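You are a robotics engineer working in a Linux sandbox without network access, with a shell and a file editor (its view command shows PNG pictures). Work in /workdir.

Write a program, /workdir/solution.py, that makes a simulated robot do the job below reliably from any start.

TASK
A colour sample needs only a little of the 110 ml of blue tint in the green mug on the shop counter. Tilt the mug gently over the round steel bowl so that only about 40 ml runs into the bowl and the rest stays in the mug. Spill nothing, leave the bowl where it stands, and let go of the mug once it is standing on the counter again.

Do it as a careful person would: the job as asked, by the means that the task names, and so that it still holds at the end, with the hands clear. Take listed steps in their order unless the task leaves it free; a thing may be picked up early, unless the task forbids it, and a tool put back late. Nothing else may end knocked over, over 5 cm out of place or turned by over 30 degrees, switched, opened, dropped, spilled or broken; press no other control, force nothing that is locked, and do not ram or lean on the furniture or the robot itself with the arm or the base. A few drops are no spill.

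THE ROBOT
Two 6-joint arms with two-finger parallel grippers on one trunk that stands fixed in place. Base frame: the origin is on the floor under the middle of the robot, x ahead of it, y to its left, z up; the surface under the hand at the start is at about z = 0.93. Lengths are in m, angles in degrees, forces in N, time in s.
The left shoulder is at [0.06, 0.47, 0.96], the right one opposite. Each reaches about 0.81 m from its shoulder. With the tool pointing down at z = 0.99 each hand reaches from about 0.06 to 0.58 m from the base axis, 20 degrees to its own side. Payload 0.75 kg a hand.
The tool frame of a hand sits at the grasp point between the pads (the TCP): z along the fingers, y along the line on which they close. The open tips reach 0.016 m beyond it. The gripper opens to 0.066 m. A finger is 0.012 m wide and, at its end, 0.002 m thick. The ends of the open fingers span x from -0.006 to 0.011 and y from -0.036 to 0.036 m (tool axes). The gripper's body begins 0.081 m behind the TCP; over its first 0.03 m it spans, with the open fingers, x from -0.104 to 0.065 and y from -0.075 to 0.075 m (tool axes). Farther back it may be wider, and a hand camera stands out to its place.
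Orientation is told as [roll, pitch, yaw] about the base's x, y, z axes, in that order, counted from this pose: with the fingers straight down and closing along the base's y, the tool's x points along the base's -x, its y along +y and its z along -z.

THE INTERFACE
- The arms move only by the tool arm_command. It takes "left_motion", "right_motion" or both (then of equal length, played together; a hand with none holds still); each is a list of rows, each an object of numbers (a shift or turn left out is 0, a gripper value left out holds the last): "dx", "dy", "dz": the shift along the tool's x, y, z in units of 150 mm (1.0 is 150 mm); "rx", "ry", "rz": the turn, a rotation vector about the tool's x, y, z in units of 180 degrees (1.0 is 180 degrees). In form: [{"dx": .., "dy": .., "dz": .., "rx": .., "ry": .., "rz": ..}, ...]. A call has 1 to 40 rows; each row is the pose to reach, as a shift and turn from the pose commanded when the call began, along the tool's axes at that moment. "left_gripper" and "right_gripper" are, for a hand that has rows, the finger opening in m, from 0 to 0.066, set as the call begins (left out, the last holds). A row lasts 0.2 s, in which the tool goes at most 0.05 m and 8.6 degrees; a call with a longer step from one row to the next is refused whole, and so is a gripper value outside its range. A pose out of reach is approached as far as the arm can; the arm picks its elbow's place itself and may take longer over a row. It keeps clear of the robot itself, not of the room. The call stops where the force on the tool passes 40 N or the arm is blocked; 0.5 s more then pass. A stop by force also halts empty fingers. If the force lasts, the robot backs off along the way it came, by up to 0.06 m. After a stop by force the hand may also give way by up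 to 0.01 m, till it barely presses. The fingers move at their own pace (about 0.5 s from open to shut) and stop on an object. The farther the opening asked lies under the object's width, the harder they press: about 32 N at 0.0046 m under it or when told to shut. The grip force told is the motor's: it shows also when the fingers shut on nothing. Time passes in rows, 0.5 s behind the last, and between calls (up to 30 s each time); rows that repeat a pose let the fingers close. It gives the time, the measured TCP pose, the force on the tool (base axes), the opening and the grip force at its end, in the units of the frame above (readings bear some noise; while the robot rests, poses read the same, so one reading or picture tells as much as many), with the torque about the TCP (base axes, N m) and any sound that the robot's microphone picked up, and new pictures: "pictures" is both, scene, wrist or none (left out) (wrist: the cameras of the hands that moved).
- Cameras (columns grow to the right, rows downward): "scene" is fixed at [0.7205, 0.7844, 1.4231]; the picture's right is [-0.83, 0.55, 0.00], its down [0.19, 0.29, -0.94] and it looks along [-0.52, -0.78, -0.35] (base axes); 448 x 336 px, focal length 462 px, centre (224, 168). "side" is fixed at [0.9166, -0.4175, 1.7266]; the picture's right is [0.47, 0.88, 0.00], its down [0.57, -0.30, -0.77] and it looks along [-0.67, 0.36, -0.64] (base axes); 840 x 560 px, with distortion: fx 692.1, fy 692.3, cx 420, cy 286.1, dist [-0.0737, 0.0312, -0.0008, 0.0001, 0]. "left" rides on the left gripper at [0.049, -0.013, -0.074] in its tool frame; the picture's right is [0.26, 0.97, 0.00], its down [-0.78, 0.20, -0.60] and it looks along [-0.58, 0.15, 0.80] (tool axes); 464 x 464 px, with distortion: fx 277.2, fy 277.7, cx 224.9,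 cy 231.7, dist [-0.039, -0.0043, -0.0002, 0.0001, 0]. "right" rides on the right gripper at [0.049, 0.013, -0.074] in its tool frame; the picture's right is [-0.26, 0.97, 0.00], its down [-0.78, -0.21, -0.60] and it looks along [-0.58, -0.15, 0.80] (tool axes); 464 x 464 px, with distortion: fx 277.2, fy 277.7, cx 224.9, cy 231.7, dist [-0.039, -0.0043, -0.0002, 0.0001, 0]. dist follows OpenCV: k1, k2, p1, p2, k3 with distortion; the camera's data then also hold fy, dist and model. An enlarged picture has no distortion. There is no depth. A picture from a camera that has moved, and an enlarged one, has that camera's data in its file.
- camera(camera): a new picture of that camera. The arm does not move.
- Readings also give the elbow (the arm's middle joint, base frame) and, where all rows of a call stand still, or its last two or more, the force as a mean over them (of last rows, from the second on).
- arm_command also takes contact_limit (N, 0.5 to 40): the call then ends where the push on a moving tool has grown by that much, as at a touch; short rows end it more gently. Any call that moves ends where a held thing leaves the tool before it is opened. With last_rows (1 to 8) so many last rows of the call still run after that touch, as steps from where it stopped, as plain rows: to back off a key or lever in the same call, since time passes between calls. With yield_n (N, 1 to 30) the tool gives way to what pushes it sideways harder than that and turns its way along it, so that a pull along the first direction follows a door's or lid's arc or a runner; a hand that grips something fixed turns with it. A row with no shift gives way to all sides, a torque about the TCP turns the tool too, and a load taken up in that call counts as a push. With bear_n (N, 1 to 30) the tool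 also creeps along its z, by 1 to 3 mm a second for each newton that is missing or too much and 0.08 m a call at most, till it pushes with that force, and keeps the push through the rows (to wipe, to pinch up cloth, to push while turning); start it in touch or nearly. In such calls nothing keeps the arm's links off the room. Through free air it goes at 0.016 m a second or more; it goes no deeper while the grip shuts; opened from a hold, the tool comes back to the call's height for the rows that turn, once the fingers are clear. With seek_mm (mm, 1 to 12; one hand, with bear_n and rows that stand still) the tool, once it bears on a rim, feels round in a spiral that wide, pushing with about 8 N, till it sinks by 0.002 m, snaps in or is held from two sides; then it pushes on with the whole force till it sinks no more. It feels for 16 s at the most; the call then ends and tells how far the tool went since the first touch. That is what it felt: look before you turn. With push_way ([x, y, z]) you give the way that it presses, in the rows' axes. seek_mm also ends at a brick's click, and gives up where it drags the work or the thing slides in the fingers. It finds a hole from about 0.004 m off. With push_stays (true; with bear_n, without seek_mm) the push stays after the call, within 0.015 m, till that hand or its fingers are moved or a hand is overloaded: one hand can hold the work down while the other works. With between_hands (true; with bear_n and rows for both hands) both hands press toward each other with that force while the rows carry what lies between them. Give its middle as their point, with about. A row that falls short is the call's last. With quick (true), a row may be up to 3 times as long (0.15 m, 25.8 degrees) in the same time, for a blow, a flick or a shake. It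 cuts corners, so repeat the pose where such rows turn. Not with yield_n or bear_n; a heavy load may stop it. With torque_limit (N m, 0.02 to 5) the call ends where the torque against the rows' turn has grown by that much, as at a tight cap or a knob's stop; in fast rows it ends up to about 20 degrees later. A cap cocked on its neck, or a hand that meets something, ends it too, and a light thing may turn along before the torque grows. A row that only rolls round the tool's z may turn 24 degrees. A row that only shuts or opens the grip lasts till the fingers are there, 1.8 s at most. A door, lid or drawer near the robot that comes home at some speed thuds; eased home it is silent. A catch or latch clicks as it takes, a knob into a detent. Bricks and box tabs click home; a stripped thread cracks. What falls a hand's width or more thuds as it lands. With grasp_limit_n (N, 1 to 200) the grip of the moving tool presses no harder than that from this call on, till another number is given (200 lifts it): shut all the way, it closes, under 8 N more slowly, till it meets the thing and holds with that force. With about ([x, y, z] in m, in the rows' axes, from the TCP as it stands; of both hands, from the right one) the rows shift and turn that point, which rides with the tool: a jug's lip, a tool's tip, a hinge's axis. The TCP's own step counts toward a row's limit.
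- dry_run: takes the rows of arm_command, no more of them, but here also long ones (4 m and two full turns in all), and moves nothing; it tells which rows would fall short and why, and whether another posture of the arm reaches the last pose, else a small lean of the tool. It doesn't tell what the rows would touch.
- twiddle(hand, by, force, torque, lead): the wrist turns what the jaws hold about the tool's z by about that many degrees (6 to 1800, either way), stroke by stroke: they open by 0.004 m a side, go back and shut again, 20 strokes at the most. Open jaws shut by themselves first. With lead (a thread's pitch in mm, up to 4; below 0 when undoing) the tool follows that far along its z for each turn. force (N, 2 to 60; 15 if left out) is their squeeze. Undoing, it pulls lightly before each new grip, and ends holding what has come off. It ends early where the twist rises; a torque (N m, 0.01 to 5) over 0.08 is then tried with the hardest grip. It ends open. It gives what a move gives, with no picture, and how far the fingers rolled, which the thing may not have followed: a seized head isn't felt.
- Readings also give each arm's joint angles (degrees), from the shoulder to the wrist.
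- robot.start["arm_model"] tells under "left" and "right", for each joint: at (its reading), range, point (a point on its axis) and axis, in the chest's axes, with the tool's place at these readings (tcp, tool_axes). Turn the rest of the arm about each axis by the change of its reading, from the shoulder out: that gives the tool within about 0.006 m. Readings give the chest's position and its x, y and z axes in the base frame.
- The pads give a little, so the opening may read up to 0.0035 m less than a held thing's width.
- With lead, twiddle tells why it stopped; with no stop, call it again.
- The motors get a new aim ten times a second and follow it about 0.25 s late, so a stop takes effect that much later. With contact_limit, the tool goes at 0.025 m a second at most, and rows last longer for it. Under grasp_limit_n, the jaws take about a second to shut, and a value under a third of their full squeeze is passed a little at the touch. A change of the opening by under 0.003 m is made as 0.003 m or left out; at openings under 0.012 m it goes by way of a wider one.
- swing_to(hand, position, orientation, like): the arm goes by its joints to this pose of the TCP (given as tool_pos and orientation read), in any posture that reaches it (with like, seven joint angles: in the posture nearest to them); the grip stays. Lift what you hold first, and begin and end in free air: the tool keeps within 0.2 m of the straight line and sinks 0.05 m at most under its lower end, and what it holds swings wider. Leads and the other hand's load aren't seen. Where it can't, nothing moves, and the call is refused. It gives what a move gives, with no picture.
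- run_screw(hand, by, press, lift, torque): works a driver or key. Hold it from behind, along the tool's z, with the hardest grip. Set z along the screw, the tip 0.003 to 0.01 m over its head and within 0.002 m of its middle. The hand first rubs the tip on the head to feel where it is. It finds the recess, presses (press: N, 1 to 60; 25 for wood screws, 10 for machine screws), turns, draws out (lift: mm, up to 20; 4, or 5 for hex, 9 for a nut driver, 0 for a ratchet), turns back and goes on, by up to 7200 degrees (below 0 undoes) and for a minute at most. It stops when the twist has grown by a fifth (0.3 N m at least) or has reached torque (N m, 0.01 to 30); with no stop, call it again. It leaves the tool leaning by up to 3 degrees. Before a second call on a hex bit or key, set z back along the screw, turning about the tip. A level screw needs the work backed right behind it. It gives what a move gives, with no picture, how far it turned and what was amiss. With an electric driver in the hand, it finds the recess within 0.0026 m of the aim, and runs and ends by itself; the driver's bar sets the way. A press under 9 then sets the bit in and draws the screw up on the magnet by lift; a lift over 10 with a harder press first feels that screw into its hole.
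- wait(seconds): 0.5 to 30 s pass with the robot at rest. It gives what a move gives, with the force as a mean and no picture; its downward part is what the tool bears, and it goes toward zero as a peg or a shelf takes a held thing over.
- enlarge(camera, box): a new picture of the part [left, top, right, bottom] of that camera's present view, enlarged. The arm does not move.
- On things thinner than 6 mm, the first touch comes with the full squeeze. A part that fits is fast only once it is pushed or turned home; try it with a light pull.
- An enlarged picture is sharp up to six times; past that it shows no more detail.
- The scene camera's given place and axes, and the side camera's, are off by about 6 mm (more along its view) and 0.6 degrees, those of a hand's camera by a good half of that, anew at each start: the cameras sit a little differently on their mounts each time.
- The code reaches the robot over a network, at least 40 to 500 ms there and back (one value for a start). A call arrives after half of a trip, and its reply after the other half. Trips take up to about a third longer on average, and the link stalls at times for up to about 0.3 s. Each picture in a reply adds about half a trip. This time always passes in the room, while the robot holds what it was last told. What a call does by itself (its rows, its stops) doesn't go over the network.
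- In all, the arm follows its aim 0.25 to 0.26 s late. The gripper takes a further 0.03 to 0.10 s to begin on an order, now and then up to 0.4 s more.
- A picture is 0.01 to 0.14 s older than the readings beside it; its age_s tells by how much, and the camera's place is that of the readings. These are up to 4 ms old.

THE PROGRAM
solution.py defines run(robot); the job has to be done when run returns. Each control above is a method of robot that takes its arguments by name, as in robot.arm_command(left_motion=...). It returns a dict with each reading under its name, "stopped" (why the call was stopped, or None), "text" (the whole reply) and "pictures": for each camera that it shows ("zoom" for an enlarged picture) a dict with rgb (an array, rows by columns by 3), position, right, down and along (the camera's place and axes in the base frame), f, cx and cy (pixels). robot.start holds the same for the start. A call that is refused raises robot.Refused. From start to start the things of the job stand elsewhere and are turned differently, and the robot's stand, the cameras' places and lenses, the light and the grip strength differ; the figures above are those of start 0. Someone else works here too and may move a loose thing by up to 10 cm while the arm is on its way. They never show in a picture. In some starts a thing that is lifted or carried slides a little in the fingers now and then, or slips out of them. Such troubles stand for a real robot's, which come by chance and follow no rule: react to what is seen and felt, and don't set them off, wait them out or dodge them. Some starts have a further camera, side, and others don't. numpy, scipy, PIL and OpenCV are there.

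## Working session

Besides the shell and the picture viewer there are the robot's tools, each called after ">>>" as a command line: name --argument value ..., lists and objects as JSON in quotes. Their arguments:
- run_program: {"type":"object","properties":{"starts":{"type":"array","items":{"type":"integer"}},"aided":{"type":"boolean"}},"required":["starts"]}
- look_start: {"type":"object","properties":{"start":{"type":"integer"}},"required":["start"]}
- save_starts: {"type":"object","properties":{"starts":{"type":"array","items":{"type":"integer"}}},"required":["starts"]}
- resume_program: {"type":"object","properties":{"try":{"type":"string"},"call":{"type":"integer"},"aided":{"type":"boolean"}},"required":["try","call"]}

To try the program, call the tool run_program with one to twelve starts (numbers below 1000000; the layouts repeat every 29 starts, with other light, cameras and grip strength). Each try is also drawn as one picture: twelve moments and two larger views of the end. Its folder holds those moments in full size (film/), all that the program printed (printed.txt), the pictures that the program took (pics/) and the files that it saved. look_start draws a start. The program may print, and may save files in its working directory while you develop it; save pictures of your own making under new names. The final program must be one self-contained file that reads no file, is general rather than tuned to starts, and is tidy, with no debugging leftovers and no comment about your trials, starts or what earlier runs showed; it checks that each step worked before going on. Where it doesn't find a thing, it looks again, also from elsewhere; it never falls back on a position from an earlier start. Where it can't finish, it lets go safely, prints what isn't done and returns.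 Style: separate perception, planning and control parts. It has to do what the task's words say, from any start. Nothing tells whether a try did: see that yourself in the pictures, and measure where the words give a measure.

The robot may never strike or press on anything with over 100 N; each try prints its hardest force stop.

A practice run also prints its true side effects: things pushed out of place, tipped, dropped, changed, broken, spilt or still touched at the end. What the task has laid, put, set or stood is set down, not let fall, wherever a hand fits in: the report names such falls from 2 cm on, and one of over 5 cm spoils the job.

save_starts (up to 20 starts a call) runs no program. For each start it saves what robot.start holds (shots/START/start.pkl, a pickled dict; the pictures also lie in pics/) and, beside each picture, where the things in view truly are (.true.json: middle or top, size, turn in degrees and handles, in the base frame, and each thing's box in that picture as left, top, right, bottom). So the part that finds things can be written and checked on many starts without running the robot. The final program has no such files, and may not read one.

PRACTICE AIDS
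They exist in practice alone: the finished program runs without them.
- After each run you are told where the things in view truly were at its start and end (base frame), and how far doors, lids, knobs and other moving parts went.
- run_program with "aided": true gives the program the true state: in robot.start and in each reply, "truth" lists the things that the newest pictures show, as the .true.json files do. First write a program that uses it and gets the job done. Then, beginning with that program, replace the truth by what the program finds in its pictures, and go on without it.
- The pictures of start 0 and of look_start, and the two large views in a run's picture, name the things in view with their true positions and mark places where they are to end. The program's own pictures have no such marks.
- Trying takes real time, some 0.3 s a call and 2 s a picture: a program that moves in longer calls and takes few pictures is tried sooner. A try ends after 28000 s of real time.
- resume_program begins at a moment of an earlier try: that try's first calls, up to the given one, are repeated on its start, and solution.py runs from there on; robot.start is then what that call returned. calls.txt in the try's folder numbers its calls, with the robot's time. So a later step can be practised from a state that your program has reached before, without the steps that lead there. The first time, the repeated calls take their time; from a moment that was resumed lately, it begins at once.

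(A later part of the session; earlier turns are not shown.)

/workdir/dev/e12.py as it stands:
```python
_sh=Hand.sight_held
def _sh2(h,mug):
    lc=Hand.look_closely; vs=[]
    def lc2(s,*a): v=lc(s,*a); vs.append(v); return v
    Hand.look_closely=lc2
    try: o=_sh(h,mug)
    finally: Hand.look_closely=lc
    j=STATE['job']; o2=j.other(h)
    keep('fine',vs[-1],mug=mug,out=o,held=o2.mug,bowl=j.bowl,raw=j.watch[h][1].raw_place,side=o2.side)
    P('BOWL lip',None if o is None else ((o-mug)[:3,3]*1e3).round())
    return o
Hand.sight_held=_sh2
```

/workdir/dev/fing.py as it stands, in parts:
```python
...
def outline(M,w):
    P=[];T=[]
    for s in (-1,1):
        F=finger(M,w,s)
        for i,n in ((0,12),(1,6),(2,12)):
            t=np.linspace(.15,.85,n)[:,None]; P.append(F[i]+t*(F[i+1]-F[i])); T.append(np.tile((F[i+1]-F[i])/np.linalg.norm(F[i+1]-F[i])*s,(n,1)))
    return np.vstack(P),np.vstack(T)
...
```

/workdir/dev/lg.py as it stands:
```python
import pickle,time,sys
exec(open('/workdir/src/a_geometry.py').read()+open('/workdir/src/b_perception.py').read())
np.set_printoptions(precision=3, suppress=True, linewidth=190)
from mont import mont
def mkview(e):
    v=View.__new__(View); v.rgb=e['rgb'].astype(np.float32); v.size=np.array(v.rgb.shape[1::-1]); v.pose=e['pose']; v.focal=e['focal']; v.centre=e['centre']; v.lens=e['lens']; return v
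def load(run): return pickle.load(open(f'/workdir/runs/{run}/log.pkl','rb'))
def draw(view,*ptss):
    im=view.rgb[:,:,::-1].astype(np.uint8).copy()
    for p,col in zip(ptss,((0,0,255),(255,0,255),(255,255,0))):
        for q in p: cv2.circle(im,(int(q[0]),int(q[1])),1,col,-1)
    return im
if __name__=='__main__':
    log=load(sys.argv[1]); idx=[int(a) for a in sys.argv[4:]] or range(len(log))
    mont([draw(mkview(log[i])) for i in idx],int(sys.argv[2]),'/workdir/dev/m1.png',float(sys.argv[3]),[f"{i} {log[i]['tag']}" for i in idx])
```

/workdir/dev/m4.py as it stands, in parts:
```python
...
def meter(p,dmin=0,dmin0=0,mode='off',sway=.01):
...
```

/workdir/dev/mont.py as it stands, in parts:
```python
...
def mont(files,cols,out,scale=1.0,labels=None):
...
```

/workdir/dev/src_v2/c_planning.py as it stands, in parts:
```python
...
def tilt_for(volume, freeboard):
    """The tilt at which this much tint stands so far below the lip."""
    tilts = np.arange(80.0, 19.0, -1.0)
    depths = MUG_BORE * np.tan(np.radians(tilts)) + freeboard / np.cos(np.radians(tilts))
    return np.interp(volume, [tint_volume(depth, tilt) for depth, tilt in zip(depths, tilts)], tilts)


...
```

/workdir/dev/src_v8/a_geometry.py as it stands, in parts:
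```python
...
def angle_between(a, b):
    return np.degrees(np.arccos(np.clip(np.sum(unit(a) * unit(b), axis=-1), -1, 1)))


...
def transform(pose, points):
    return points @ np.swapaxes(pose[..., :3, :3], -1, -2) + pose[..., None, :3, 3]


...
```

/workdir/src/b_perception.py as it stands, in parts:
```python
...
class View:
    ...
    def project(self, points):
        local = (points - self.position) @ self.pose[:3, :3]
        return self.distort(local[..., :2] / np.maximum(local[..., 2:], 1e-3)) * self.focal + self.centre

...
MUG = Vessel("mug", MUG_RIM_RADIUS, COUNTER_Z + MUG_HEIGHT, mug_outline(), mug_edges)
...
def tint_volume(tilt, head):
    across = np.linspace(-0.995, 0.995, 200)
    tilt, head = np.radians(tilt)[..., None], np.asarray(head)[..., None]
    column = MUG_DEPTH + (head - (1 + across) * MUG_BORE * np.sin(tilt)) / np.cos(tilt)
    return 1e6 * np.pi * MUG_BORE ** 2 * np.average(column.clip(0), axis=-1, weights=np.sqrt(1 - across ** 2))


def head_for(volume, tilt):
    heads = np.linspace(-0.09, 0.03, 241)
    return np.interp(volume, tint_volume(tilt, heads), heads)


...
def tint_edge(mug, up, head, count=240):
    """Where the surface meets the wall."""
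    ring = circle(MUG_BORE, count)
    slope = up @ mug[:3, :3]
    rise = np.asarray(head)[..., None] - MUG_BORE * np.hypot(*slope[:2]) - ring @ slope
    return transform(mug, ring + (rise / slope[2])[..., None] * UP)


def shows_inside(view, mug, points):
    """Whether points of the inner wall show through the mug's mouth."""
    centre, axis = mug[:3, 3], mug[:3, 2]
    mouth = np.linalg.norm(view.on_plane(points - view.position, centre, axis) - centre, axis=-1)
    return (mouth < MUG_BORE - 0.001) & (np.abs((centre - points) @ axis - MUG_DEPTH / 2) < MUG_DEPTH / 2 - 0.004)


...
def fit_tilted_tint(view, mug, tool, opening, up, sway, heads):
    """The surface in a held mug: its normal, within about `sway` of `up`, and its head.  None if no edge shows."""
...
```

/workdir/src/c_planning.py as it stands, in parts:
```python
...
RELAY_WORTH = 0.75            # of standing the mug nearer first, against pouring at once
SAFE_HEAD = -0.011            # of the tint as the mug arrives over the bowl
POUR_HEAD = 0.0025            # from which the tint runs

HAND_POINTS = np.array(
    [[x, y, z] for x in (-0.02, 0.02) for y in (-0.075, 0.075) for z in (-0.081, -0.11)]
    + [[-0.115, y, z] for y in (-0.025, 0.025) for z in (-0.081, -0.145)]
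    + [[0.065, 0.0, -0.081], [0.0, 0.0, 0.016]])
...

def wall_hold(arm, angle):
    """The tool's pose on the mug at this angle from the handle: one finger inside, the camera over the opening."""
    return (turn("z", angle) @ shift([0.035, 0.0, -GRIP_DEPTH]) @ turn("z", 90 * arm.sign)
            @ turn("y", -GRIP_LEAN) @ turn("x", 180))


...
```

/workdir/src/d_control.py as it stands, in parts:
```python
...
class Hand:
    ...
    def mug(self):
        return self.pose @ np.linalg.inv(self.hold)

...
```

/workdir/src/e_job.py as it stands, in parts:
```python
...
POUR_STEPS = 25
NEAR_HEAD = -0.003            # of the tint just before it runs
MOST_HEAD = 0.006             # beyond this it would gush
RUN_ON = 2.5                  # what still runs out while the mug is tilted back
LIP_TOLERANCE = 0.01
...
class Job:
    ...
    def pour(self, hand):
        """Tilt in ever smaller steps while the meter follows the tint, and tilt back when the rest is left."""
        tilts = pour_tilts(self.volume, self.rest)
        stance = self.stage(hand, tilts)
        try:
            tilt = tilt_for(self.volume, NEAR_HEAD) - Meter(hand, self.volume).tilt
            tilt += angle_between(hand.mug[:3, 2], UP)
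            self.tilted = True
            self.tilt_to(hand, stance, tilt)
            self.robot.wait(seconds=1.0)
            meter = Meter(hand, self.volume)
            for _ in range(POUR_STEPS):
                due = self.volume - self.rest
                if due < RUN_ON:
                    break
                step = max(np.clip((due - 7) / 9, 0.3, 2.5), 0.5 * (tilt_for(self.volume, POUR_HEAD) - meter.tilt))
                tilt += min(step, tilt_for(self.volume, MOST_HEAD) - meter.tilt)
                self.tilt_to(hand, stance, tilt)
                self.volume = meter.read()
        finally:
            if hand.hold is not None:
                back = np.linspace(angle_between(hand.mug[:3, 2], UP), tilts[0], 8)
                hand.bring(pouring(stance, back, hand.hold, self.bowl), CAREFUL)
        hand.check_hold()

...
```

```bash
cd /workdir/runs; grep -v servo 031_start433/full.txt | sed -n '20,110p' | cut -c1-140
```

```text
 114   hold r35.2 d15.7 lean 17.2/-1.7 az-63 w6.5 tilt 55.5 true None F19 q [29  4 92 59 44 55]
 116 bowlcheck same
 116 BOWL lip None
 116 stance lip -152 heading 230 inset 0 [54. 60. 66. 73. 79.]
 116   hold r35.3 d15.3 lean 16.6/-1.7 az-64 w6.5 tilt 53.9 true None F19 q [31  4 93 54 42 60]
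 116 METER tilt 56.9 bias 2.2 up [7.6 0.2]
 121   hold r35.2 d15.5 lean 16.5/-1.7 az-64 w6.5 tilt 58.6 true None F18 q [30  2 99 65 37 47]
 121 METER tilt 60.6 bias 2.0 up [ 7.  -0.9]
 123   hold r35.2 d15.5 lean 16.5/-1.7 az-64 w6.5 tilt 61.6 true None F18 q [ 30   1 102  73  35  39]
 123 V 83.8 tilt 63.6 head -1.4
 126   hold r35.2 d15.5 lean 16.5/-1.7 az-64 w6.5 tilt 64.3 true None F18 q [ 30   1 105  80  35  31]
 126 V 84.7 tilt 66.3 head 1.3
 128   hold r35.1 d15.6 lean 16.5/-1.8 az-64 w6.5 tilt 66.8 true None F18 q [ 29   0 107  87  35  23]
 128 V 85.8 tilt 68.8 head 3.7
 130   hold r35.2 d15.3 lean 14.7/-1.3 az-65 w6.1 tilt 69.3 true None F17 q [ 29   0 109  93  36  17]
 130 V 86.9 tilt 71.0 head 5.8
 132   hold r35.3 d15.1 lean 14.8/-1.1 az-65 w6.1 tilt 69.4 true None F18 q [ 30   0 110  96  33  14]
 132 V 87.3 tilt 71.3 head 6.1
 134   hold r35.3 d15.2 lean 14.8/-1.1 az-65 w6.1 tilt 68.7 true None F14 q [ 30  -1 111  94  33  15]
 134 V 86.7 tilt 70.6 head 5.4
 136   hold r35.2 d15.2 lean 14.7/-1.1 az-65 w6.1 tilt 70.6 true None F9 q [ 30  -1 111  98  33  12]
 136 V 87.7 tilt 72.5 head 7.1
 138   hold r35.2 d15.2 lean 14.7/-1.1 az-65 w6.1 tilt 69.0 true None F13 q [ 30  -1 109  94  32  17]
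 138 V 84.7 tilt 71.0 head 5.4
 140   hold r35.2 d15.2 lean 14.7/-1.1 az-65 w6.1 tilt 69.4 true None F3 q [ 30  -1 110  95  33  15]
 140 V 85.3 tilt 71.3 head 5.8
 141   hold r35.3 d15.2 lean 14.8/-1.1 az-65 w6.1 tilt 69.5 true None F2 q [ 30  -1 110  95  33  14]
 141 V 85.9 tilt 71.4 head 6.0
 143   hold r35.2 d15.3 lean 14.7/-1.1 az-65 w6.1 tilt 70.0 true None F3 q [ 30   0 110  97  33  12]
 143 V 86.0 tilt 72.0 head 6.4
 145   hold r35.2 d15.3 lean 14.7/-1.1 az-65 w6.1 tilt 68.7 true None F9 q [ 30   0 110  95  32  15]
 145 V 84.6 tilt 70.6 head 5.1
 147   hold r35.2 d15.2 lean 14.7/-1.0 az-65 w6.1 tilt 69.8 true None F9 q [ 30   0 111  97  33  12]
 147 V 85.5 tilt 71.7 head 6.1
 148   hold r35.2 d15.3 lean 14.7/-1.0 az-65 w6.1 tilt 70.3 true None F9 q [ 30   0 111  98  34  11]
 148 V 85.8 tilt 72.2 head 6.5
 150   hold r35.3 d15.2 lean 14.7/-1.0 az-65 w6.1 tilt 69.5 true None F11 q [ 30   0 110  96  33  13]
 150 V 85.0 tilt 71.5 head 5.8
 152   hold r35.3 d15.2 lean 14.7/-0.9 az-65 w6.1 tilt 69.6 true None F13 q [ 30  -1 110  97  32  13]
 152 V 85.0 tilt 71.5 head 5.9
 153   hold r35.3 d15.2 lean 14.7/-0.9 az-66 w6.1 tilt 69.5 true None F17 q [ 30  -1 111  96  33  13]
 153 V 84.8 tilt 71.4 head 5.8
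 155   hold r35.3 d15.2 lean 14.7/-0.9 az-66 w6.1 tilt 69.7 true None F16 q [ 30  -1 111  98  32  12]
 155 V 84.9 tilt 71.7 head 6.0
 157   hold r35.2 d15.3 lean 14.7/-1.0 az-66 w6.1 tilt 70.4 true None F14 q [ 30  -1 111  99  33  11]
 157 V 85.9 tilt 72.3 head 6.7
 158   hold r35.2 d15.2 lean 14.6/-0.9 az-66 w6.1 tilt 69.0 true None F11 q [ 30  -1 110  95  33  15]
 158 V 83.1 tilt 71.0 head 5.1
 160   hold r35.2 d15.3 lean 14.6/-0.9 az-66 w6.1 tilt 70.6 true None F10 q [ 30  -1 111  98  33  11]
 160 V 85.0 tilt 72.5 head 6.6
 162   hold r35.2 d15.2 lean 14.7/-0.9 az-66 w6.1 tilt 69.4 true None F6 q [ 30  -1 111  97  32  13]
 162 V 84.1 tilt 71.3 head 5.6
 164   hold r35.2 d15.2 lean 14.6/-0.8 az-66 w6.1 tilt 70.0 true None F2 q [ 30  -1 111  98  33  12]
 164 V 83.9 tilt 72.0 head 6.1
 165   hold r35.2 d15.3 lean 14.6/-0.9 az-66 w6.1 tilt 70.4 true None F1 q [ 30  -1 111  98  33  11]
 165 V 84.3 tilt 72.3 head 6.4
 167   hold r35.3 d15.2 lean 14.7/-0.7 az-66 w6.1 tilt 68.8 true None F15 q [ 30  -1 111  96  32  14]
 167 V 83.2 tilt 70.8 head 5.0
 171   hold r35.3 d15.0 lean 14.6/-0.7 az-66 w6.1 tilt 53.6 true None F18 q [32  2 94 50 38 63]
 174   hold r35.5 d14.6 lean 14.8/-0.1 az-66 w6.1 tilt 31.1 true None F23 q [ 44  12  69   7  59 120]
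 176   hold r35.8 d14.3 lean 14.0/-1.4 az-65 w6.1 tilt 15.5 true None F33 q [ 49  28  43   1  85 143]
 179   hold r35.8 d14.4 lean 14.0/-1.6 az-65 w6.1 tilt 3.6 true None F13 q [ 50  37  41   8  87 159]
 196 mug right [ 0.367 -0.004] hdl 32 V 83.3 rest 47.1
 205 bowl [ 0.401 -0.145  1.   ] [array([ 0.399, -0.147]), array([ 0.401, -0.144])]
 213 mug right [ 0.366 -0.004] hdl 32 V 83.5 rest 47.1
 213 plan right score 9.3 az -130 False
 235   hold r34.3 d16.9 lean 23.8/1.0 az-129 w7.1 tilt 4.4 true None F23 q [  62   33   53  -20   89 -112]
 237   hold r34.2 d17.0 lean 23.7/0.9 az-129 w7.1 tilt 5.5 true None F30 q [  61   35   47  -20   95 -114]
 239   hold r34.3 d17.0 lean 23.7/0.9 az-129 w7.1 tilt 5.2 true None F27 q [  62   36   45  -20   96 -114]
 239 BOWL HIDDEN [ 0.401 -0.145  1.   ]
 244   hold r34.3 d17.0 lean 23.5/0.7 az-129 w7.1 tilt 14.4 true None F34 q [  59   29   44  -28   98 -142]
 247   hold r34.2 d17.1 lean 23.4/0.6 az-129 w7.1 tilt 33.6 true None F23 q [  58   11   73  -43   74 -158]
 250   hold r34.4 d16.3 lean 23.3/3.3 az-131 w6.8 tilt 51.6 true None F18 q [  51   -4  105  -68   38 -153]
 252 bowlcheck same
 252 BOWL lip [-30.  21.  10.]
 256   hold r34.3 d16.6 lean 23.2/3.2 az-131 w6.8 tilt 54.0 true None F17 q [  55    8   97  -72   69 -138]
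 257 bowlcheck same
 257 BOWL lip [-23.  21.  10.]
 257 stance lip -155 heading 140 inset 37 [54. 61. 67. 73. 79.]
 257   hold r34.3 d16.6 lean 23.3/3.3 az-131 w6.8 tilt 54.4 true None F13 q [  54    8   97  -73   70 -138]
 257 METER tilt 56.2 bias 0.3 up [ 2.4 -0.4]
 263   hold r34.3 d16.5 lean 23.4/3.5 az-132 w6.8 tilt 60.2 true None F3 q [  56   10  100  -80   72 -134]
 263 METER tilt 62.2 bias 0.1 up [ 1.9 -0.9]
 265   hold r34.3 d16.5 lean 23.0/3.3 az-132 w6.8 tilt 63.3 true None F2 q [  57   11  100  -83   74 -132]
 265 V 82.1 tilt 65.3 head -0.1
 267   hold r34.3 d16.5 lean 23.3/3.5 az-132 w6.8 tilt 65.3 true None F3 q [  58   11  101  -85   75 -131]
 267 V 81.6 tilt 67.2 head 1.6
 270   hold r34.4 d16.5 lean 23.5/3.5 az-132 w6.8 tilt 68.1 true None F2 q [  58   12  102  -88   76 -130]
 270 V 82.6 tilt 70.1 head 4.2
 272   hold r34.4 d16.4 lean 23.4/3.6 az-132 w6.8 tilt 70.1 true None F1 q [  59   13  102  -89   78 -129]
 272 V 78.6 tilt 72.1 head 5.2
```

```bash
cd /workdir/runs; for s in 424 415 427; do echo == $s; grep -v servo 031_start$s/full.txt | awk '/stance/{p=1} p' | cut -c1-130 | head -48; done
```

```text
== 424
  59 stance lip 139 heading 180 inset 14 [50. 56. 62. 68. 74.]
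  59   hold r34.9 d16.7 lean -20.3/2.0 az-79 w6.5 tilt 49.4 true None F32 q [  70   35   45  -56   62 -157]
  59 METER tilt 46.4 bias 1.7 up [-1.3  0.3]
  66   hold r34.7 d16.7 lean -20.1/3.6 az-77 w6.1 tilt 58.7 true None F31 q [  72   35   56  -74   59 -142]
  66 METER tilt 55.6 bias 3.0 up [-0.1  3.7]
  70   hold r34.6 d16.9 lean -19.7/4.0 az-77 w6.1 tilt 63.2 true None F32 q [  73   35   60  -81   61 -137]
  70 V 107.6 tilt 60.2 head -0.4
  72   hold r34.7 d16.8 lean -19.8/4.1 az-77 w6.1 tilt 66.4 true None F16 q [  74   35   61  -85   62 -135]
  72 V 107.5 tilt 63.4 head 2.6
  74   hold r34.6 d17.0 lean -19.7/3.9 az-77 w6.1 tilt 69.4 true None F11 q [  74   35   63  -90   62 -131]
  74 V 105.6 tilt 66.3 head 5.0
  76   hold r34.6 d16.8 lean -19.9/4.0 az-77 w6.1 tilt 70.0 true None F4 q [  74   35   64  -91   63 -130]
  76 V 100.9 tilt 66.9 head 4.7
  78   hold r34.7 d16.6 lean -19.7/4.2 az-76 w6.1 tilt 71.7 true None F4 q [  74   35   66  -94   63 -127]
  78 V 91.6 tilt 68.7 head 4.6
  80   hold r34.7 d16.7 lean -19.8/4.2 az-77 w6.1 tilt 73.4 true None F4 q [  75   36   66  -97   64 -125]
  80 V 84.0 tilt 70.4 head 4.8
  82   hold r34.5 d17.0 lean -19.7/3.9 az-76 w6.1 tilt 74.2 true None F2 q [  75   36   66  -97   64 -125]
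  82 V 79.1 tilt 71.2 head 4.6
  84   hold r34.9 d16.9 lean -21.3/5.0 az-77 w6.1 tilt 72.6 true None F18 q [  75   36   67  -98   64 -124]
  84 V 78.3 tilt 69.6 head 3.1
  86   hold r35.0 d16.9 lean -21.9/5.3 az-77 w6.1 tilt 74.4 true None F21 q [  75   36   68 -101   64 -122]
  86 V 72.8 tilt 71.4 head 3.6
  88   hold r35.2 d16.5 lean -22.1/5.7 az-77 w6.1 tilt 74.3 true None F21 q [  74   36   69 -102   64 -121]
  88 V 68.8 tilt 71.3 head 2.8
  94   hold r34.5 d16.8 lean -20.3/3.7 az-77 w6.1 tilt 52.7 true None F32 q [  71   35   48  -64   63 -153]
  98   hold r34.7 d16.8 lean -19.2/4.2 az-76 w6.1 tilt 30.2 true None F9 q [  64   36   42  -43   79 -151]
 101   hold r35.4 d16.3 lean -16.6/-1.3 az-78 w5.8 tilt 10.9 true None F39 q [  53   36   45  -21   87 -141]
 104   hold r35.5 d16.4 lean -16.1/-2.3 az-78 w5.4 tilt 4.8 true None F31 q [  44   28   56  -18   86 -121]
 120 mug left [0.495 0.124] hdl -172 V 62.0 rest 69.4
Done: about 47 ml of 40 ml have been poured.
== 415
 256 stance lip 140 heading 190 inset 16 [50. 57. 63. 69. 75.]
 256   hold r34.4 d18.1 lean -22.1/-0.8 az160 w7.7 tilt 50.6 true None F15 q [  58   33   53  -57   55 -152]
 256 METER tilt 48.4 bias 3.0 up [0.7 0.3]
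 262   hold r34.5 d18.0 lean -22.1/-0.6 az160 w7.7 tilt 59.9 true None F28 q [  60   32   62  -74   52 -137]
 262 METER tilt 57.3 bias 3.2 up [0.4 1.2]
 265   hold r34.4 d18.2 lean -22.2/-0.7 az160 w7.7 tilt 63.7 true None F29 q [  61   32   65  -81   53 -132]
 265 V 104.8 tilt 61.1 head -0.0
 267   hold r34.4 d18.2 lean -22.1/-0.7 az160 w7.7 tilt 66.1 true None F20 q [  61   32   67  -85   53 -128]
 267 V 103.8 tilt 63.5 head 2.1
 269   hold r34.4 d18.1 lean -22.1/-0.6 az160 w7.7 tilt 68.6 true None F8 q [  62   32   69  -90   54 -125]
 269 V 102.5 tilt 66.0 head 4.2
 271   hold r34.5 d17.9 lean -22.1/-0.5 az160 w7.7 tilt 70.7 true None F5 q [  62   32   70  -93   54 -121]
 271 V 95.7 tilt 68.1 head 4.8
 274   hold r34.4 d18.2 lean -22.1/-0.6 az160 w7.7 tilt 72.2 true None F4 q [  62   33   71  -95   56 -120]
 274 V 88.8 tilt 69.7 head 5.0
 275   hold r34.4 d18.3 lean -22.2/-0.6 az160 w7.7 tilt 73.3 true None F2 q [  62   33   71  -97   56 -119]
 275 V 82.9 tilt 70.8 head 4.9
 277   hold r34.4 d18.2 lean -22.2/-0.6 az160 w7.7 tilt 74.3 true None F6 q [  62   33   72  -99   56 -117]
 277 V 78.0 tilt 71.7 head 4.8
 279   hold r34.4 d18.2 lean -22.2/-0.6 az160 w7.7 tilt 75.1 true None F6 q [  63   33   73 -100   57 -117]
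 279 V 73.7 tilt 72.5 head 4.8
 281   hold r34.5 d18.0 lean -22.1/-0.5 az161 w7.7 tilt 75.6 true None F12 q [  63   33   73 -101   57 -116]
 281 V 70.0 tilt 73.0 head 4.5
 282   hold r34.5 d18.1 lean -22.2/-0.5 az161 w7.7 tilt 75.6 true None F16 q [  63   33   73 -101   57 -116]
 282 V 67.7 tilt 73.0 head 4.1
 284   hold r34.4 d18.3 lean -22.2/-0.6 az161 w7.7 tilt 76.5 true None F7 q [  63   34   73 -102   58 -115]
 284 V 67.3 tilt 73.9 head 4.7
 286   hold r34.5 d18.1 lean -22.2/-0.5 az161 w7.7 tilt 76.4 true None F9 q [  63   34   73 -102   58 -115]
 286 V 64.5 tilt 73.8 head 4.1
 292   hold r34.4 d18.2 lean -22.0/-0.5 az161 w7.7 tilt 50.7 true None F19 q [  58   33   54  -59   56 -149]
 294   hold r34.3 d18.4 lean -22.1/-0.6 az161 w7.7 tilt 29.1 true None F23 q [  53   28   52  -36   70 -155]
 297   hold r34.6 d17.9 lean -21.9/-0.5 az161 w7.7 tilt 7.7 true None F29 q [  45   22   61  -17   76 -152]
 300   hold r35.1 d17.1 lean -19.0/-1.2 az162 w7.2 tilt 5.1 true None F22 q [  39   11   83  -15   68 -144]
 316 mug left [0.456 0.176] hdl -76 V 59.9 rest 64.8
Done: about 45 ml of 40 ml have been poured.
== 427
 162 stance lip -170 heading 120 inset 23 [52. 58. 64. 70. 76.]
 162   hold r35.4 d15.1 lean 8.4/0.1 az105 w3.9 tilt 51.9 true None F8 q [  52   35   44  -55  107 -173]
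 162 METER tilt 53.5 bias 0.8 up [-0.4 -2.9]
 169   hold r35.4 d15.1 lean 8.3/0.1 az104 w3.9 tilt 57.7 true None F16 q [  54   35   47  -61  106 -170]
 169 METER tilt 57.6 bias 2.3 up [-1.7 -3.5]
 173   hold r35.4 d15.2 lean 8.4/0.1 az105 w3.9 tilt 61.2 true None F7 q [  54   35   49  -64  106 -169]
 173 V 99.7 tilt 61.2 head -0.9
 176   hold r35.4 d15.1 lean 8.4/0.2 az104 w3.9 tilt 64.1 true None F30 q [  55   37   48  -66  107 -170]
 176 V 94.8 tilt 64.0 head 1.0
 178   hold r35.3 d15.2 lean 8.3/0.2 az104 w3.9 tilt 66.2 true None F4 q [  56   37   49  -69  107 -169]
 178 V 86.5 tilt 66.1 head 1.4
 181   hold r35.4 d15.1 lean 8.5/0.4 az104 w3.9 tilt 68.6 true None F6 q [  56   37   51  -70  107 -168]
 181 V 78.0 tilt 68.5 head 2.1
 184   hold r35.4 d15.2 lean 8.3/0.2 az104 w3.9 tilt 70.7 true None F22 q [  57   38   50  -72  108 -168]
 184 V 66.7 tilt 70.6 head 1.8
 186   hold r35.3 d15.3 lean 8.3/0.2 az104 w3.9 tilt 71.0 true None F8 q [  57   38   50  -73  108 -168]
 186 V 66.8 tilt 70.9 head 2.1
 189   hold r35.3 d15.2 lean 8.3/0.3 az103 w3.9 tilt 71.3 true None F11 q [  57   38   51  -73  108 -167]
 189 V 58.9 tilt 71.2 head 0.8
 194   hold r35.3 d15.2 lean 8.3/0.2 az103 w3.9 tilt 51.9 true None F21 q [  52   35   43  -56  107 -172]
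 198   hold r35.3 d15.3 lean 8.3/0.0 az103 w3.9 tilt 31.5 true None F15 q [  52   29   42  -35   94 -168]
 201   hold r35.6 d14.3 lean 3.7/-1.4 az105 w3.6 tilt 20.0 true None F10 q [  48   32   34   -4   91 -163]
 205   hold r35.7 d14.2 lean 3.8/-1.3 az105 w3.6 tilt 14.8 true None F37 q [  50   42   32    1   87 -160]
 239 mug right [0.434 0.026] hdl 168 V 58.4 rest 57.6
Done: about 39 ml of 40 ml have been poured.
```

```bash
cd /workdir/dev; cat rm.py | head -50; cat > sh.py <<'EOF'
from lg import *
L=load(sys.argv[1]); M=[e for e in L if e['tag']=='meter']; ims=[]; lab=[]
for i in map(int,sys.argv[2:]):
    e=M[i]; v=mkview(e); mug=e['mug']; pts=tint_edge(mug,*e['surf'],200)
    ok=shows_inside(v,mug,pts)
    ims.append(draw(v,v.project(transform(mug,MUG.outline[::4])),v.project(pts[ok]))); lab.append('%d head %.1f tilt %.1f'%(i,e['surf'][1]*1e3,e['mtilt']))
mont(ims,3,'/workdir/dev/m1.png',0.9,lab); print(len(M),ims[0].shape)
EOF
python3 sh.py 031_start433 0 1 4 7 20 26
```

```text
import pickle,sys,glob,re
exec(''.join(open('/workdir/src/'+f).read() for f in('a_geometry.py','b_perception.py','c_planning.py','d_control.py')))
from multiprocessing import Pool
from lg import mkview,load
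class FH:
    def __init__(s,E): s.E=E; s.i=0
    def check_hold(s):
        e=s.E[min(s.i,len(s.E)-1)]; s.i+=1; s.pose=e['tool']; s.hold=np.linalg.inv(e['mug'])@e['tool']; s.opening=e['opening']; return mkview(e)
class M2(Meter):
    def measure(self, sway, reach):
        view = self.hand.check_hold()
        if self.hold is None or rows_between(np.array([self.hold, self.hand.hold]), TH)[0] > 1:
            self.hold = self.hand.hold; self.jumps=getattr(self,'jumps',-1)+1
        else: self.hold=straight(self.hold,self.hand.hold,11)[int(BL*10)]
        mug = self.hand.pose @ np.linalg.inv(self.hold)
        heads = head_for(self.volume, angle_between(self.up, mug[:3, 2]) - self.bias) + np.arange(-reach, reach, 0.0003)
        surface = fit_tilted_tint(view, mug, self.hand.pose, self.hand.opening, self.up, sway, heads)
        surface=surface or (self.up,head_for(self.volume,angle_between(self.up,mug[:3,2])-self.bias))
        self.tilt = angle_between(surface[0], mug[:3, 2]) - self.bias
        return surface
def job(r):
    global TH,BL
    run=r.split('/')[-2]; E=[e for e in load(run) if e['tag']=='meter']
    if not E: return None
    k=max(i for i,e in enumerate(E) if e['sway']>1); E=E[k:]
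    M=re.findall(r'mug (\w+) .* V ([\d.]+) rest ([\d.]+)',open(r.replace('log.pkl','full.txt')).read()); end=float(M[-1][1])
    out=[]
    for TH,BL in (((.0006,.9),0),((1e-9,1e-9),0),((.001,1.5),.5),((.002,3.),.5)):
        h=FH(E); m=M2(h,E[0]['Vin']); V=[m.read() for _ in E[1:]]
        out.append((V[-1]-end,m.jumps,1e3*head_for(V[-1],m.tilt),np.std(np.diff(V[-5:]))))
    return run,out
if __name__=='__main__':
    R=sorted(x for a in sys.argv[1:] for x in glob.glob(f'/workdir/runs/{a}*/log.pkl'))
    res=[x for x in Pool(2).map(job,R) if x]
    for run,o in res: print(run,' | '.join('%5.1f j%2d h%.1f n%.1f'%x for x in o))
    A=np.array([o for _,o in res]); print(A[:,:,0].mean(0),A[:,:,0].std(0),A[:,:,3].mean(0)); pickle.dump(res,open('rm.pkl','wb'))
40 (464, 464, 3)
```

View /workdir/dev/m1.png

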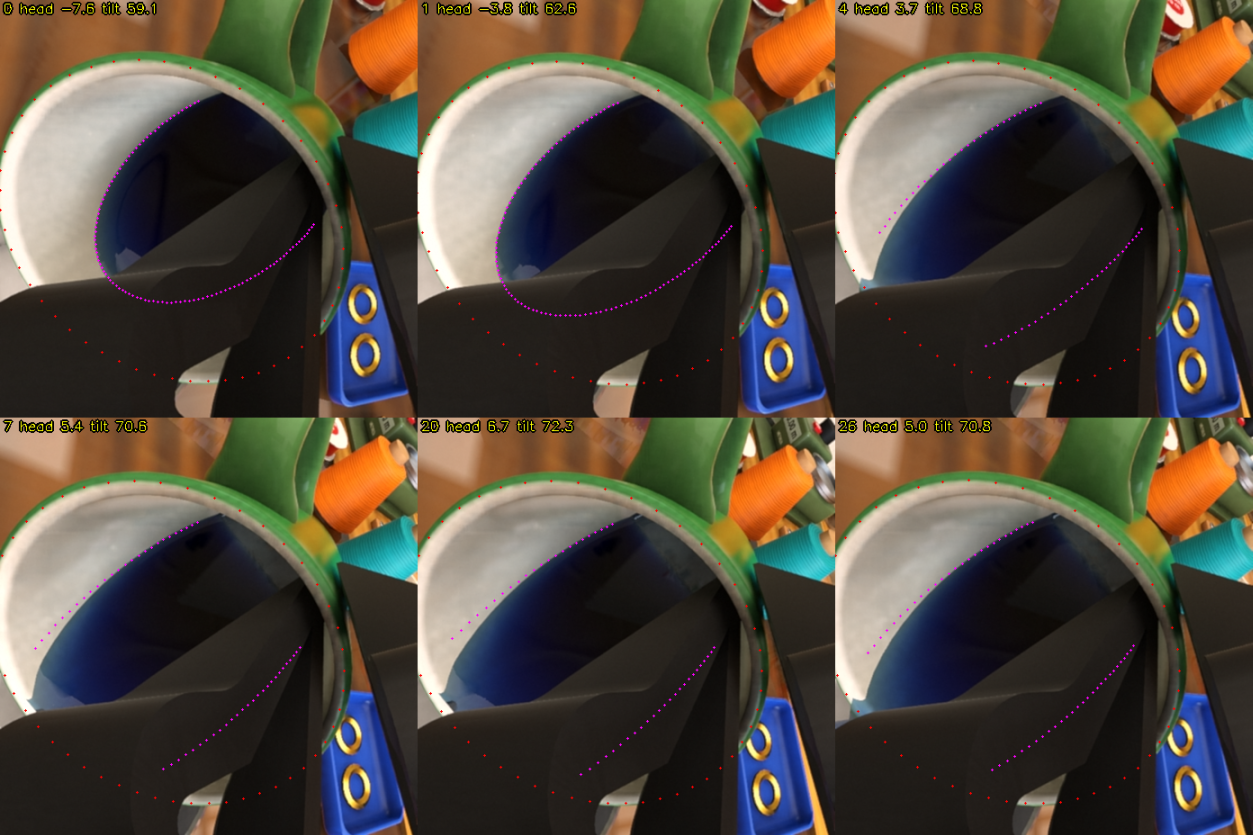

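```bash
cd /workdir/dev; cat > rm2.py <<'EOF'
import pickle,sys,glob,re
exec(''.join(open('/workdir/src/'+f).read() for f in('a_geometry.py','b_perception.py','c_planning.py','d_control.py')))
from multiprocessing import Pool
from lg import mkview,load
class FH:
    def __init__(s,E): s.E=E; s.i=0
    def check_hold(s):
        e=s.E[min(s.i,len(s.E)-1)]; s.i+=1; s.pose=e['tool']; s.mug=e['mug']; s.opening=e['opening']; return mkview(e)
class M2(Meter):
    def measure(self, sway, reach):
        view = self.hand.check_hold(); mug=self.hand.mug
        heads = head_for(self.volume, angle_between(self.up, mug[:3, 2]) - self.bias) + np.arange(-reach, reach, 0.0003)
        surface = fit_tilted_tint(view, mug, self.hand.pose, self.hand.opening, self.up, sway, heads)
        surface=surface or (self.up,head_for(self.volume,angle_between(self.up,mug[:3,2])-self.bias))
        self.tilt = angle_between(surface[0], mug[:3, 2]) - self.bias
        return surface
    def read(self):
        up, head = self.measure(SW, 0.009)
        if UPD: self.up=up
        self.head=head
        self.volume = float(tint_volume(self.tilt, head))
        return self.volume
OPT=((.01,0),(.3,1),(1,1),(3,1))
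def job(r):
    global SW,UPD
    run=r.split('/')[-2]; E=[e for e in load(run) if e['tag']=='meter']
    if not E: return None
    txt=open(r.replace('log.pkl','full.txt')).read()
    if 'Done' not in txt: return None
    ks=[i for i,e in enumerate(E) if e['sway']>1]
    k=ks[-1]; E2=E[k:]
    M=re.findall(r'mug (\w+) .* V ([\d.]+) rest ([\d.]+)',txt); end=float(M[-1][1])
    if run=='031_start433': E2=E[1:27]; end=83.3
    out=[]; seq=[]
    for SW,UPD in OPT:
        h=FH(E2); m=M2(h,E2[0]['Vin']); up0=m.up; V=[];S=[]
        for _ in E2[1:]: V.append(m.read()); S.append((m.volume,m.tilt,m.head,m.bias))
        out.append((V[-1]-end,angle_between(m.up,up0),1e3*head_for(V[-1],m.tilt),np.std(np.diff(V[-5:])))); seq.append(S)
    return run,out,seq,end,[e['t'] for e in E2]
if __name__=='__main__':
    R=sorted(x for a in sys.argv[1:] for x in glob.glob(f'/workdir/runs/{a}*/log.pkl'))
    res=[x for x in Pool(2).map(job,R) if x]
    for run,o,*_ in res: print(run,' | '.join('%5.1f u%3.1f h%.1f n%.1f'%x for x in o))
    A=np.array([x[1] for x in res]); print(A.mean(0).T.round(2),A.std(0).T.round(2)); pickle.dump(res,open('rm2.pkl','wb'))
EOF
time python3 rm2.py 027 028 029 030 031
```

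```text
027_start203   3.1 u0.0 h3.9 n0.6 |   1.6 u0.7 h3.7 n0.4 |  -3.5 u3.1 h3.0 n0.2 |  -5.0 u3.8 h2.8 n0.7
027_start204   1.9 u0.0 h3.9 n0.8 |  -3.0 u1.6 h4.1 n0.4 |  -8.2 u3.3 h3.5 n1.7 | -14.5 u5.9 h2.7 n5.0
027_start205   2.1 u0.0 h3.2 n0.8 |  -1.5 u1.2 h3.0 n0.9 |  -7.9 u3.8 h2.3 n1.1 |  -7.4 u3.6 h2.4 n2.4
027_start208   2.7 u0.0 h2.9 n0.4 |   3.5 u0.4 h3.1 n0.4 |   8.1 u2.5 h3.7 n0.4 |  12.0 u4.2 h4.2 n0.4
027_start209   4.0 u0.0 h4.0 n0.6 |   3.6 u0.8 h3.3 n0.3 |   4.1 u0.8 h3.4 n0.3 |   6.9 u1.8 h3.9 n0.6
027_start211   2.1 u0.0 h3.8 n1.4 |   1.0 u2.0 h5.1 n1.0 |   2.5 u2.2 h5.3 n1.4 |  -2.0 u2.1 h4.7 n5.7
027_start212   2.8 u0.0 h3.6 n0.9 |   1.5 u1.0 h2.8 n0.8 |  -1.0 u2.0 h2.5 n1.0 |  -0.1 u1.6 h2.6 n1.7
027_start213   6.2 u0.0 h4.3 n0.7 |   3.3 u1.6 h3.1 n0.4 |  -0.3 u3.4 h2.6 n0.4 |   0.1 u3.1 h2.6 n0.5
027_start214   6.5 u0.0 h4.4 n0.9 |   4.7 u1.8 h2.9 n0.4 |   2.1 u2.6 h2.5 n0.3 |   3.0 u2.3 h2.6 n0.3
028_start215   5.0 u0.0 h3.6 n1.0 |   4.9 u1.1 h2.7 n0.9 |   5.0 u1.1 h2.7 n1.1 |   6.0 u1.2 h2.8 n2.1
028_start216   1.2 u0.0 h1.3 n2.7 |   0.9 u0.7 h0.8 n2.5 |  -4.4 u2.7 h0.3 n3.3 | -14.6 u7.2 h-0.4 n9.0
028_start217   2.2 u0.0 h3.7 n1.3 |   2.4 u0.3 h3.9 n1.3 |   2.7 u0.4 h3.9 n1.2 |   2.3 u0.3 h3.9 n2.0
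028_start218   1.8 u0.0 h2.7 n1.6 |  -0.6 u0.9 h2.6 n1.4 |  -4.2 u2.5 h2.2 n1.3 |  -3.1 u2.0 h2.3 n0.4
028_start219   3.4 u0.0 h4.9 n0.3 |  -0.3 u1.1 h4.9 n0.3 | -11.9 u5.2 h3.6 n0.2 | -14.2 u6.1 h3.3 n0.7
028_start220   4.5 u0.0 h2.8 n2.2 |   3.4 u0.9 h2.4 n2.5 |  -6.4 u6.1 h1.1 n2.6 | -25.2 u19.4 h-0.7 n4.4
028_start221   1.7 u0.0 h3.2 n0.9 |  -0.9 u1.1 h3.0 n0.8 | -10.0 u6.0 h1.9 n1.1 | -12.0 u7.1 h1.6 n2.4
028_start222   2.6 u0.0 h3.6 n0.9 |   1.3 u1.1 h2.7 n0.9 |  -2.2 u2.6 h2.2 n1.0 |  -2.4 u2.7 h2.2 n1.4
028_start223   1.3 u0.0 h3.7 n0.8 |  -2.1 u1.4 h3.9 n0.7 | -10.4 u5.2 h2.8 n0.6 | -10.1 u5.0 h2.8 n0.2
028_start224   0.2 u0.0 h3.8 n0.6 |  -2.1 u0.7 h3.8 n0.5 |  -5.3 u2.0 h3.4 n0.2 |  -6.3 u2.4 h3.3 n0.4
028_start225   5.2 u0.0 h3.6 n1.2 |   4.4 u1.3 h2.5 n0.9 |   3.1 u1.7 h2.4 n1.0 |   4.8 u1.2 h2.6 n1.8
028_start239   0.2 u0.0 h2.2 n2.3 |  -1.9 u0.8 h2.1 n1.8 |  -8.6 u4.3 h1.4 n3.0 | -11.6 u6.2 h1.1 n5.8
029_start227   1.7 u0.0 h3.2 n0.8 |   1.0 u1.1 h2.5 n0.9 |  -0.7 u1.7 h2.3 n1.0 |   0.3 u1.3 h2.4 n1.3
029_start228   0.1 u0.0 h1.4 n4.1 |   1.9 u0.7 h1.2 n4.0 |   4.6 u1.7 h1.7 n4.7 |   9.4 u3.8 h2.3 n13.3
029_start229   5.0 u0.0 h3.4 n1.3 |   1.8 u1.1 h3.3 n1.4 |  -6.8 u4.8 h2.3 n1.7 |  -5.5 u4.2 h2.4 n1.8
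029_start230  -2.3 u0.0 h4.5 n1.6 |   0.3 u2.6 h2.8 n0.4 |   4.9 u3.4 h3.3 n0.3 |   6.8 u3.9 h3.5 n0.1
029_start231   3.9 u0.0 h3.1 n2.0 |   3.3 u0.6 h2.7 n2.0 |   1.3 u1.4 h2.5 n2.0 |   2.2 u1.1 h2.6 n2.1
029_start232   3.1 u0.0 h4.3 n1.1 |   0.6 u1.1 h4.5 n1.0 |  -6.4 u3.9 h3.5 n1.6 | -10.4 u5.9 h3.0 n4.8
029_start233   2.3 u0.0 h4.5 n1.3 |  -2.3 u1.4 h4.3 n1.4 | -11.0 u4.7 h3.3 n1.6 | -10.0 u4.3 h3.4 n1.8
029_start235   2.9 u0.0 h4.0 n1.5 |   4.1 u1.0 h3.4 n1.1 |   5.3 u1.1 h3.6 n1.1 |   6.3 u1.3 h3.7 n1.2
029_start236   4.2 u0.0 h3.8 n0.6 |   2.4 u1.3 h2.9 n0.4 |  -0.0 u2.3 h2.6 n0.3 |   0.9 u1.9 h2.7 n0.8
029_start240   1.3 u0.0 h3.6 n0.8 |  -0.1 u0.9 h3.1 n0.7 |  -3.3 u2.3 h2.8 n0.6 |  -2.5 u1.9 h2.9 n0.3
029_start268   2.0 u0.0 h3.7 n1.0 |   1.3 u0.4 h3.9 n0.9 |   0.5 u0.5 h3.8 n0.6 |  -0.7 u0.9 h3.7 n0.4
030_start291   0.1 u0.0 h3.9 n0.4 |  -3.1 u1.5 h3.2 n0.4 |  -8.1 u3.5 h2.7 n0.2 |  -7.6 u3.3 h2.8 n0.6
030_start294   1.8 u0.0 h3.7 n0.5 |  -0.9 u1.4 h3.1 n0.5 |  -9.4 u5.4 h2.1 n0.6 |  -8.3 u4.8 h2.2 n0.9
030_start295   2.5 u0.0 h2.9 n1.2 |   2.1 u0.2 h2.8 n1.1 |   2.0 u0.2 h2.8 n1.0 |   1.7 u0.3 h2.8 n1.9
030_start298   3.1 u0.0 h3.4 n0.6 |   0.5 u1.3 h2.8 n0.6 |  -5.3 u3.9 h2.1 n0.6 |  -4.5 u3.6 h2.2 n0.3
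030_start300   4.8 u0.0 h4.3 n0.6 |   1.6 u1.5 h3.7 n0.6 |  -6.9 u5.5 h2.6 n0.5 |  -7.4 u5.7 h2.6 n0.5
030_start315   1.2 u0.0 h-0.8 n3.8 |   4.0 u2.1 h1.7 n3.4 |   2.9 u2.7 h2.1 n4.7 |   3.6 u2.8 h2.2 n5.1
031_start408   2.7 u0.0 h3.6 n1.9 |   2.2 u0.6 h3.2 n1.7 |   1.2 u0.9 h3.1 n1.5 |   2.3 u0.6 h3.2 n1.7
031_start409   2.7 u0.0 h3.6 n0.9 |   3.1 u0.9 h3.0 n1.1 |   2.7 u0.9 h2.9 n1.2 |   3.9 u0.9 h3.1 n1.6
031_start413   4.6 u0.0 h3.8 n1.3 |   4.2 u0.5 h4.0 n1.2 |   5.7 u0.8 h4.2 n1.0 |   6.9 u1.2 h4.4 n1.5
031_start415   4.6 u0.0 h4.1 n1.2 |   5.4 u1.3 h3.1 n0.7 |   7.3 u1.6 h3.4 n0.8 |   7.0 u1.6 h3.4 n1.5
031_start417   4.4 u0.0 h3.5 n1.6 |   6.2 u1.0 h3.0 n1.6 |   8.5 u1.4 h3.3 n1.8 |  11.5 u2.3 h3.6 n2.5
031_start418   4.0 u0.0 h3.5 n0.5 |   4.0 u0.8 h2.9 n0.1 |   3.3 u0.9 h2.8 n0.1 |   3.2 u0.9 h2.8 n0.8
031_start423   0.1 u0.0 h3.6 n1.4 |  -0.2 u1.7 h2.1 n1.6 |  -1.4 u1.8 h2.0 n1.6 |  -1.8 u1.9 h1.9 n1.3
031_start424   6.8 u0.0 h2.8 n1.8 |   6.9 u0.9 h2.2 n3.0 |  12.2 u1.8 h3.0 n4.3 |  42.4 u11.8 h6.5 n12.5
031_start425   4.9 u0.0 h4.1 n0.5 |   3.1 u1.6 h2.7 n0.5 |   1.5 u2.1 h2.5 n0.5 |   2.1 u1.9 h2.6 n0.6
031_start427   0.5 u0.0 h0.8 n4.2 |   0.7 u0.1 h0.8 n4.7 |   0.9 u1.1 h1.4 n5.9 |   0.4 u1.1 h1.3 n9.4
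031_start431   2.4 u0.0 h3.9 n1.2 |   3.4 u0.4 h3.9 n1.2 |   4.6 u1.0 h4.1 n1.0 |   3.5 u0.5 h3.9 n0.9
031_start433  -0.1 u0.0 h5.0 n0.6 | -12.2 u4.4 h1.3 n0.5 | -16.7 u5.7 h0.9 n1.0 | -35.2 u13.7 h-1.0 n5.5
[[ 2.72  1.39 -1.26 -1.45]
 [ 0.    1.13  2.65  3.58]
 [ 3.44  3.01  2.73  2.73]
 [ 1.27  1.16  1.34  2.5 ]] [[ 1.87  3.08  6.16 10.86]
 [ 0.    0.68  1.62  3.5 ]
 [ 1.01  0.91  0.89  1.23]
 [ 0.88  0.95  1.26  2.99]]
real	1m22.778s
user	2m35.900s
sys	0m1.320s
```

```bash
cd /workdir; python3 - <<'EOF'
def sub(path, old, new):
    s=open(path).read(); assert s.count(old)==1, (path, old, s.count(old)); open(path,'w').write(s.replace(old,new))
C='src/c_planning.py'; E='src/e_job.py'
sub(C,'''SAFE_HEAD = -0.011            # of the tint as the mug arrives over the bowl
POUR_HEAD = 0.0025            # from which the tint runs
''','''SAFE_HEAD = -0.011            # of the tint as the mug arrives over the bowl
NEAR_HEAD = -0.003            # just before it runs
POUR_HEAD = 0.0025            # from which it runs
FULL_HEAD = 0.006             # at which it runs as fast as is wanted
MOST_HEAD = 0.01              # beyond which it would gush
''')
sub(C,'''def wall_hold(arm, angle):''','''def tilt_step(tilt, volume, due):
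    """By how much to tilt on: halfway to where the tint runs, then the less the less is due and the faster it runs."""
    to_pour, to_full, to_most = (tilt_for(volume, head) - tilt for head in (POUR_HEAD, FULL_HEAD, MOST_HEAD))
    step = max(np.clip((due - 8) / 9, 0.3, 2.5), to_pour / 2)
    return min(np.clip(to_full, max(step / 2, 0.3), step), to_most)


def wall_hold(arm, angle):''')
sub(E,'''NEAR_HEAD = -0.003            # of the tint just before it runs
MOST_HEAD = 0.006             # beyond this it would gush
RUN_ON = 2.5 ''','''RUN_ON = 3.5 ''')
sub(E,'''                step = max(np.clip((due - 7) / 9, 0.3, 2.5), 0.5 * (tilt_for(self.volume, POUR_HEAD) - meter.tilt))
                tilt += min(step, tilt_for(self.volume, MOST_HEAD) - meter.tilt)
''','''                tilt += tilt_step(meter.tilt, self.volume, due)
''')
EOF
./build.sh dev/trace.py dev/e12.py; awk 'length>120{print FILENAME": "FNR": "length}' src/*.py; grep -v servo runs/031_start415/full.txt | sed -n '1,45p' | cut -c1-130
```

```text
  12 bowl [ 0.444 -0.033  1.   ] [array([ 0.45 , -0.031]), array([ 0.428, -0.02 ])]
  22 mug left [0.453 0.273] hdl -106 V 104.3 rest 64.3
  22 plan left score 10.2 az -80 False
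  36   hold r33.9 d18.0 lean -23.1/1.2 az-81 w7.7 tilt 3.8 true None F12 q [ 39  19  77 -22  99 -57]
  39   hold r35.7 d7.5 lean -21.1/-3.6 az-74 w5.0 tilt 5.9 true None F14 q [ 39  19  73 -21 104 -60]
  41   hold r38.3 d-9.7 lean -18.3/-10.2 az-70 w3.6 tilt 7.7 true None F4 q [ 39  18  72 -21 102 -59]
  41 bowlcheck same
Beginning anew: the mug has slid in the fingers.
  43   hold r38.6 d-9.8 lean -18.0/-10.9 az-69 w3.6 tilt 8.1 true None F4 q [ 39  18  72 -21 102 -59]
  60 bowl [ 0.444 -0.032  1.   ] [array([ 0.449, -0.03 ]), array([ 0.429, -0.021])]
  68 mug left [0.452 0.273] hdl -94 V 104.8 rest 64.8
  68 plan left score 8.7 az 180 False
  80   hold r34.4 d18.0 lean -22.7/1.2 az178 w7.7 tilt 2.8 true None F4 q [  29    1  102  -15   57 -150]
  82   hold r35.6 d10.6 lean -22.3/-2.1 az-175 w7.7 tilt 4.2 true None F12 q [  28    1   97  -14   63 -153]
  84   hold r35.6 d10.1 lean -19.5/-1.8 az-175 w5.0 tilt 3.8 true None F9 q [  28    1   97  -13   64 -153]
  84 bowlcheck same
Beginning anew: the mug could not be brought over the bowl.
  86   hold r35.7 d10.0 lean -19.5/-1.8 az-175 w5.0 tilt 3.9 true None F12 q [  28    1   97  -13   64 -153]
 104 bowl [ 0.443 -0.033  1.   ] [array([ 0.45, -0.03]), array([ 0.428, -0.021])]
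 112 mug left [0.452 0.273] hdl -86 V 104.9 rest 64.9
 112 plan left score 15.2 az 90 (array([0.449, 0.171]), -90)
 134   hold r34.0 d16.6 lean -23.3/1.4 az89 w7.4 tilt 1.8 true None F11 q [ 16  16  82  22  75 106]
 136   hold r34.8 d16.1 lean -20.0/-1.5 az92 w6.5 tilt 0.9 true None F14 q [ 17  16  79  20  79 108]
 138   hold r37.7 d-3.2 lean -23.2/-7.8 az101 w5.0 tilt 6.2 true None F25 q [ 18  16  74  18  83 110]
 138 bowlcheck same
Beginning anew: the mug has slid in the fingers.
 140   hold r37.7 d-3.2 lean -23.2/-7.8 az101 w5.0 tilt 6.2 true None F21 q [ 18  16  74  18  83 111]
 160 bowl [ 0.45  -0.039  1.   ] [array([ 0.453, -0.04 ]), array([ 0.429, -0.021])]
 168 mug left [0.452 0.264] hdl -78 V 104.6 rest 64.6
 168 plan left score 14.7 az 80 (array([0.451, 0.173]), -80)
 190   hold r34.4 d17.5 lean -23.5/1.0 az79 w8.2 tilt 1.4 true None F5 q [ 17  17  80  22  76 105]
 192   hold r34.5 d17.5 lean -22.8/-0.2 az78 w8.2 tilt 1.5 true None F15 q [ 18  17  76  21  80 108]
 194   hold r34.6 d17.3 lean -22.7/-0.2 az78 w8.2 tilt 1.4 true None F22 q [ 18  17  75  20  82 108]
 194 bowlcheck same
 197   hold r34.6 d17.5 lean -22.8/-0.2 az78 w8.2 tilt 0.2 true None F29 q [ 27  25  63  21  82 117]
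 217 bowl [ 0.45  -0.039  1.   ] [array([ 0.453, -0.041]), array([ 0.428, -0.021])]
 225 mug left [0.455 0.175] hdl -78 V 104.8 rest 64.8
 225 plan left score 9.0 az 160 False
 237   hold r34.2 d18.3 lean -23.6/0.9 az160 w7.9 tilt 2.8 true None F9 q [  40   11   89  -17   62 -143]
 239   hold r34.4 d18.5 lean -22.8/-0.7 az159 w7.9 tilt 5.6 true None F17 q [  40   11   85  -17   67 -145]
 241   hold r34.3 d18.9 lean -23.0/-0.8 az159 w7.9 tilt 4.0 true None F11 q [  39   11   84  -15   66 -146]
 241 bowlcheck same
 244   hold r34.4 d18.3 lean -22.2/-0.9 az159 w7.7 tilt 11.6 true None F28 q [  46   20   65  -21   73 -152]
 247   hold r34.4 d18.3 lean -22.3/-0.8 az159 w7.7 tilt 31.0 true None F32 q [  55   29   48  -37   73 -157]
 250   hold r34.4 d18.2 lean -22.2/-0.8 az159 w7.7 tilt 50.3 true None F9 q [  60   35   47  -56   59 -154]
```

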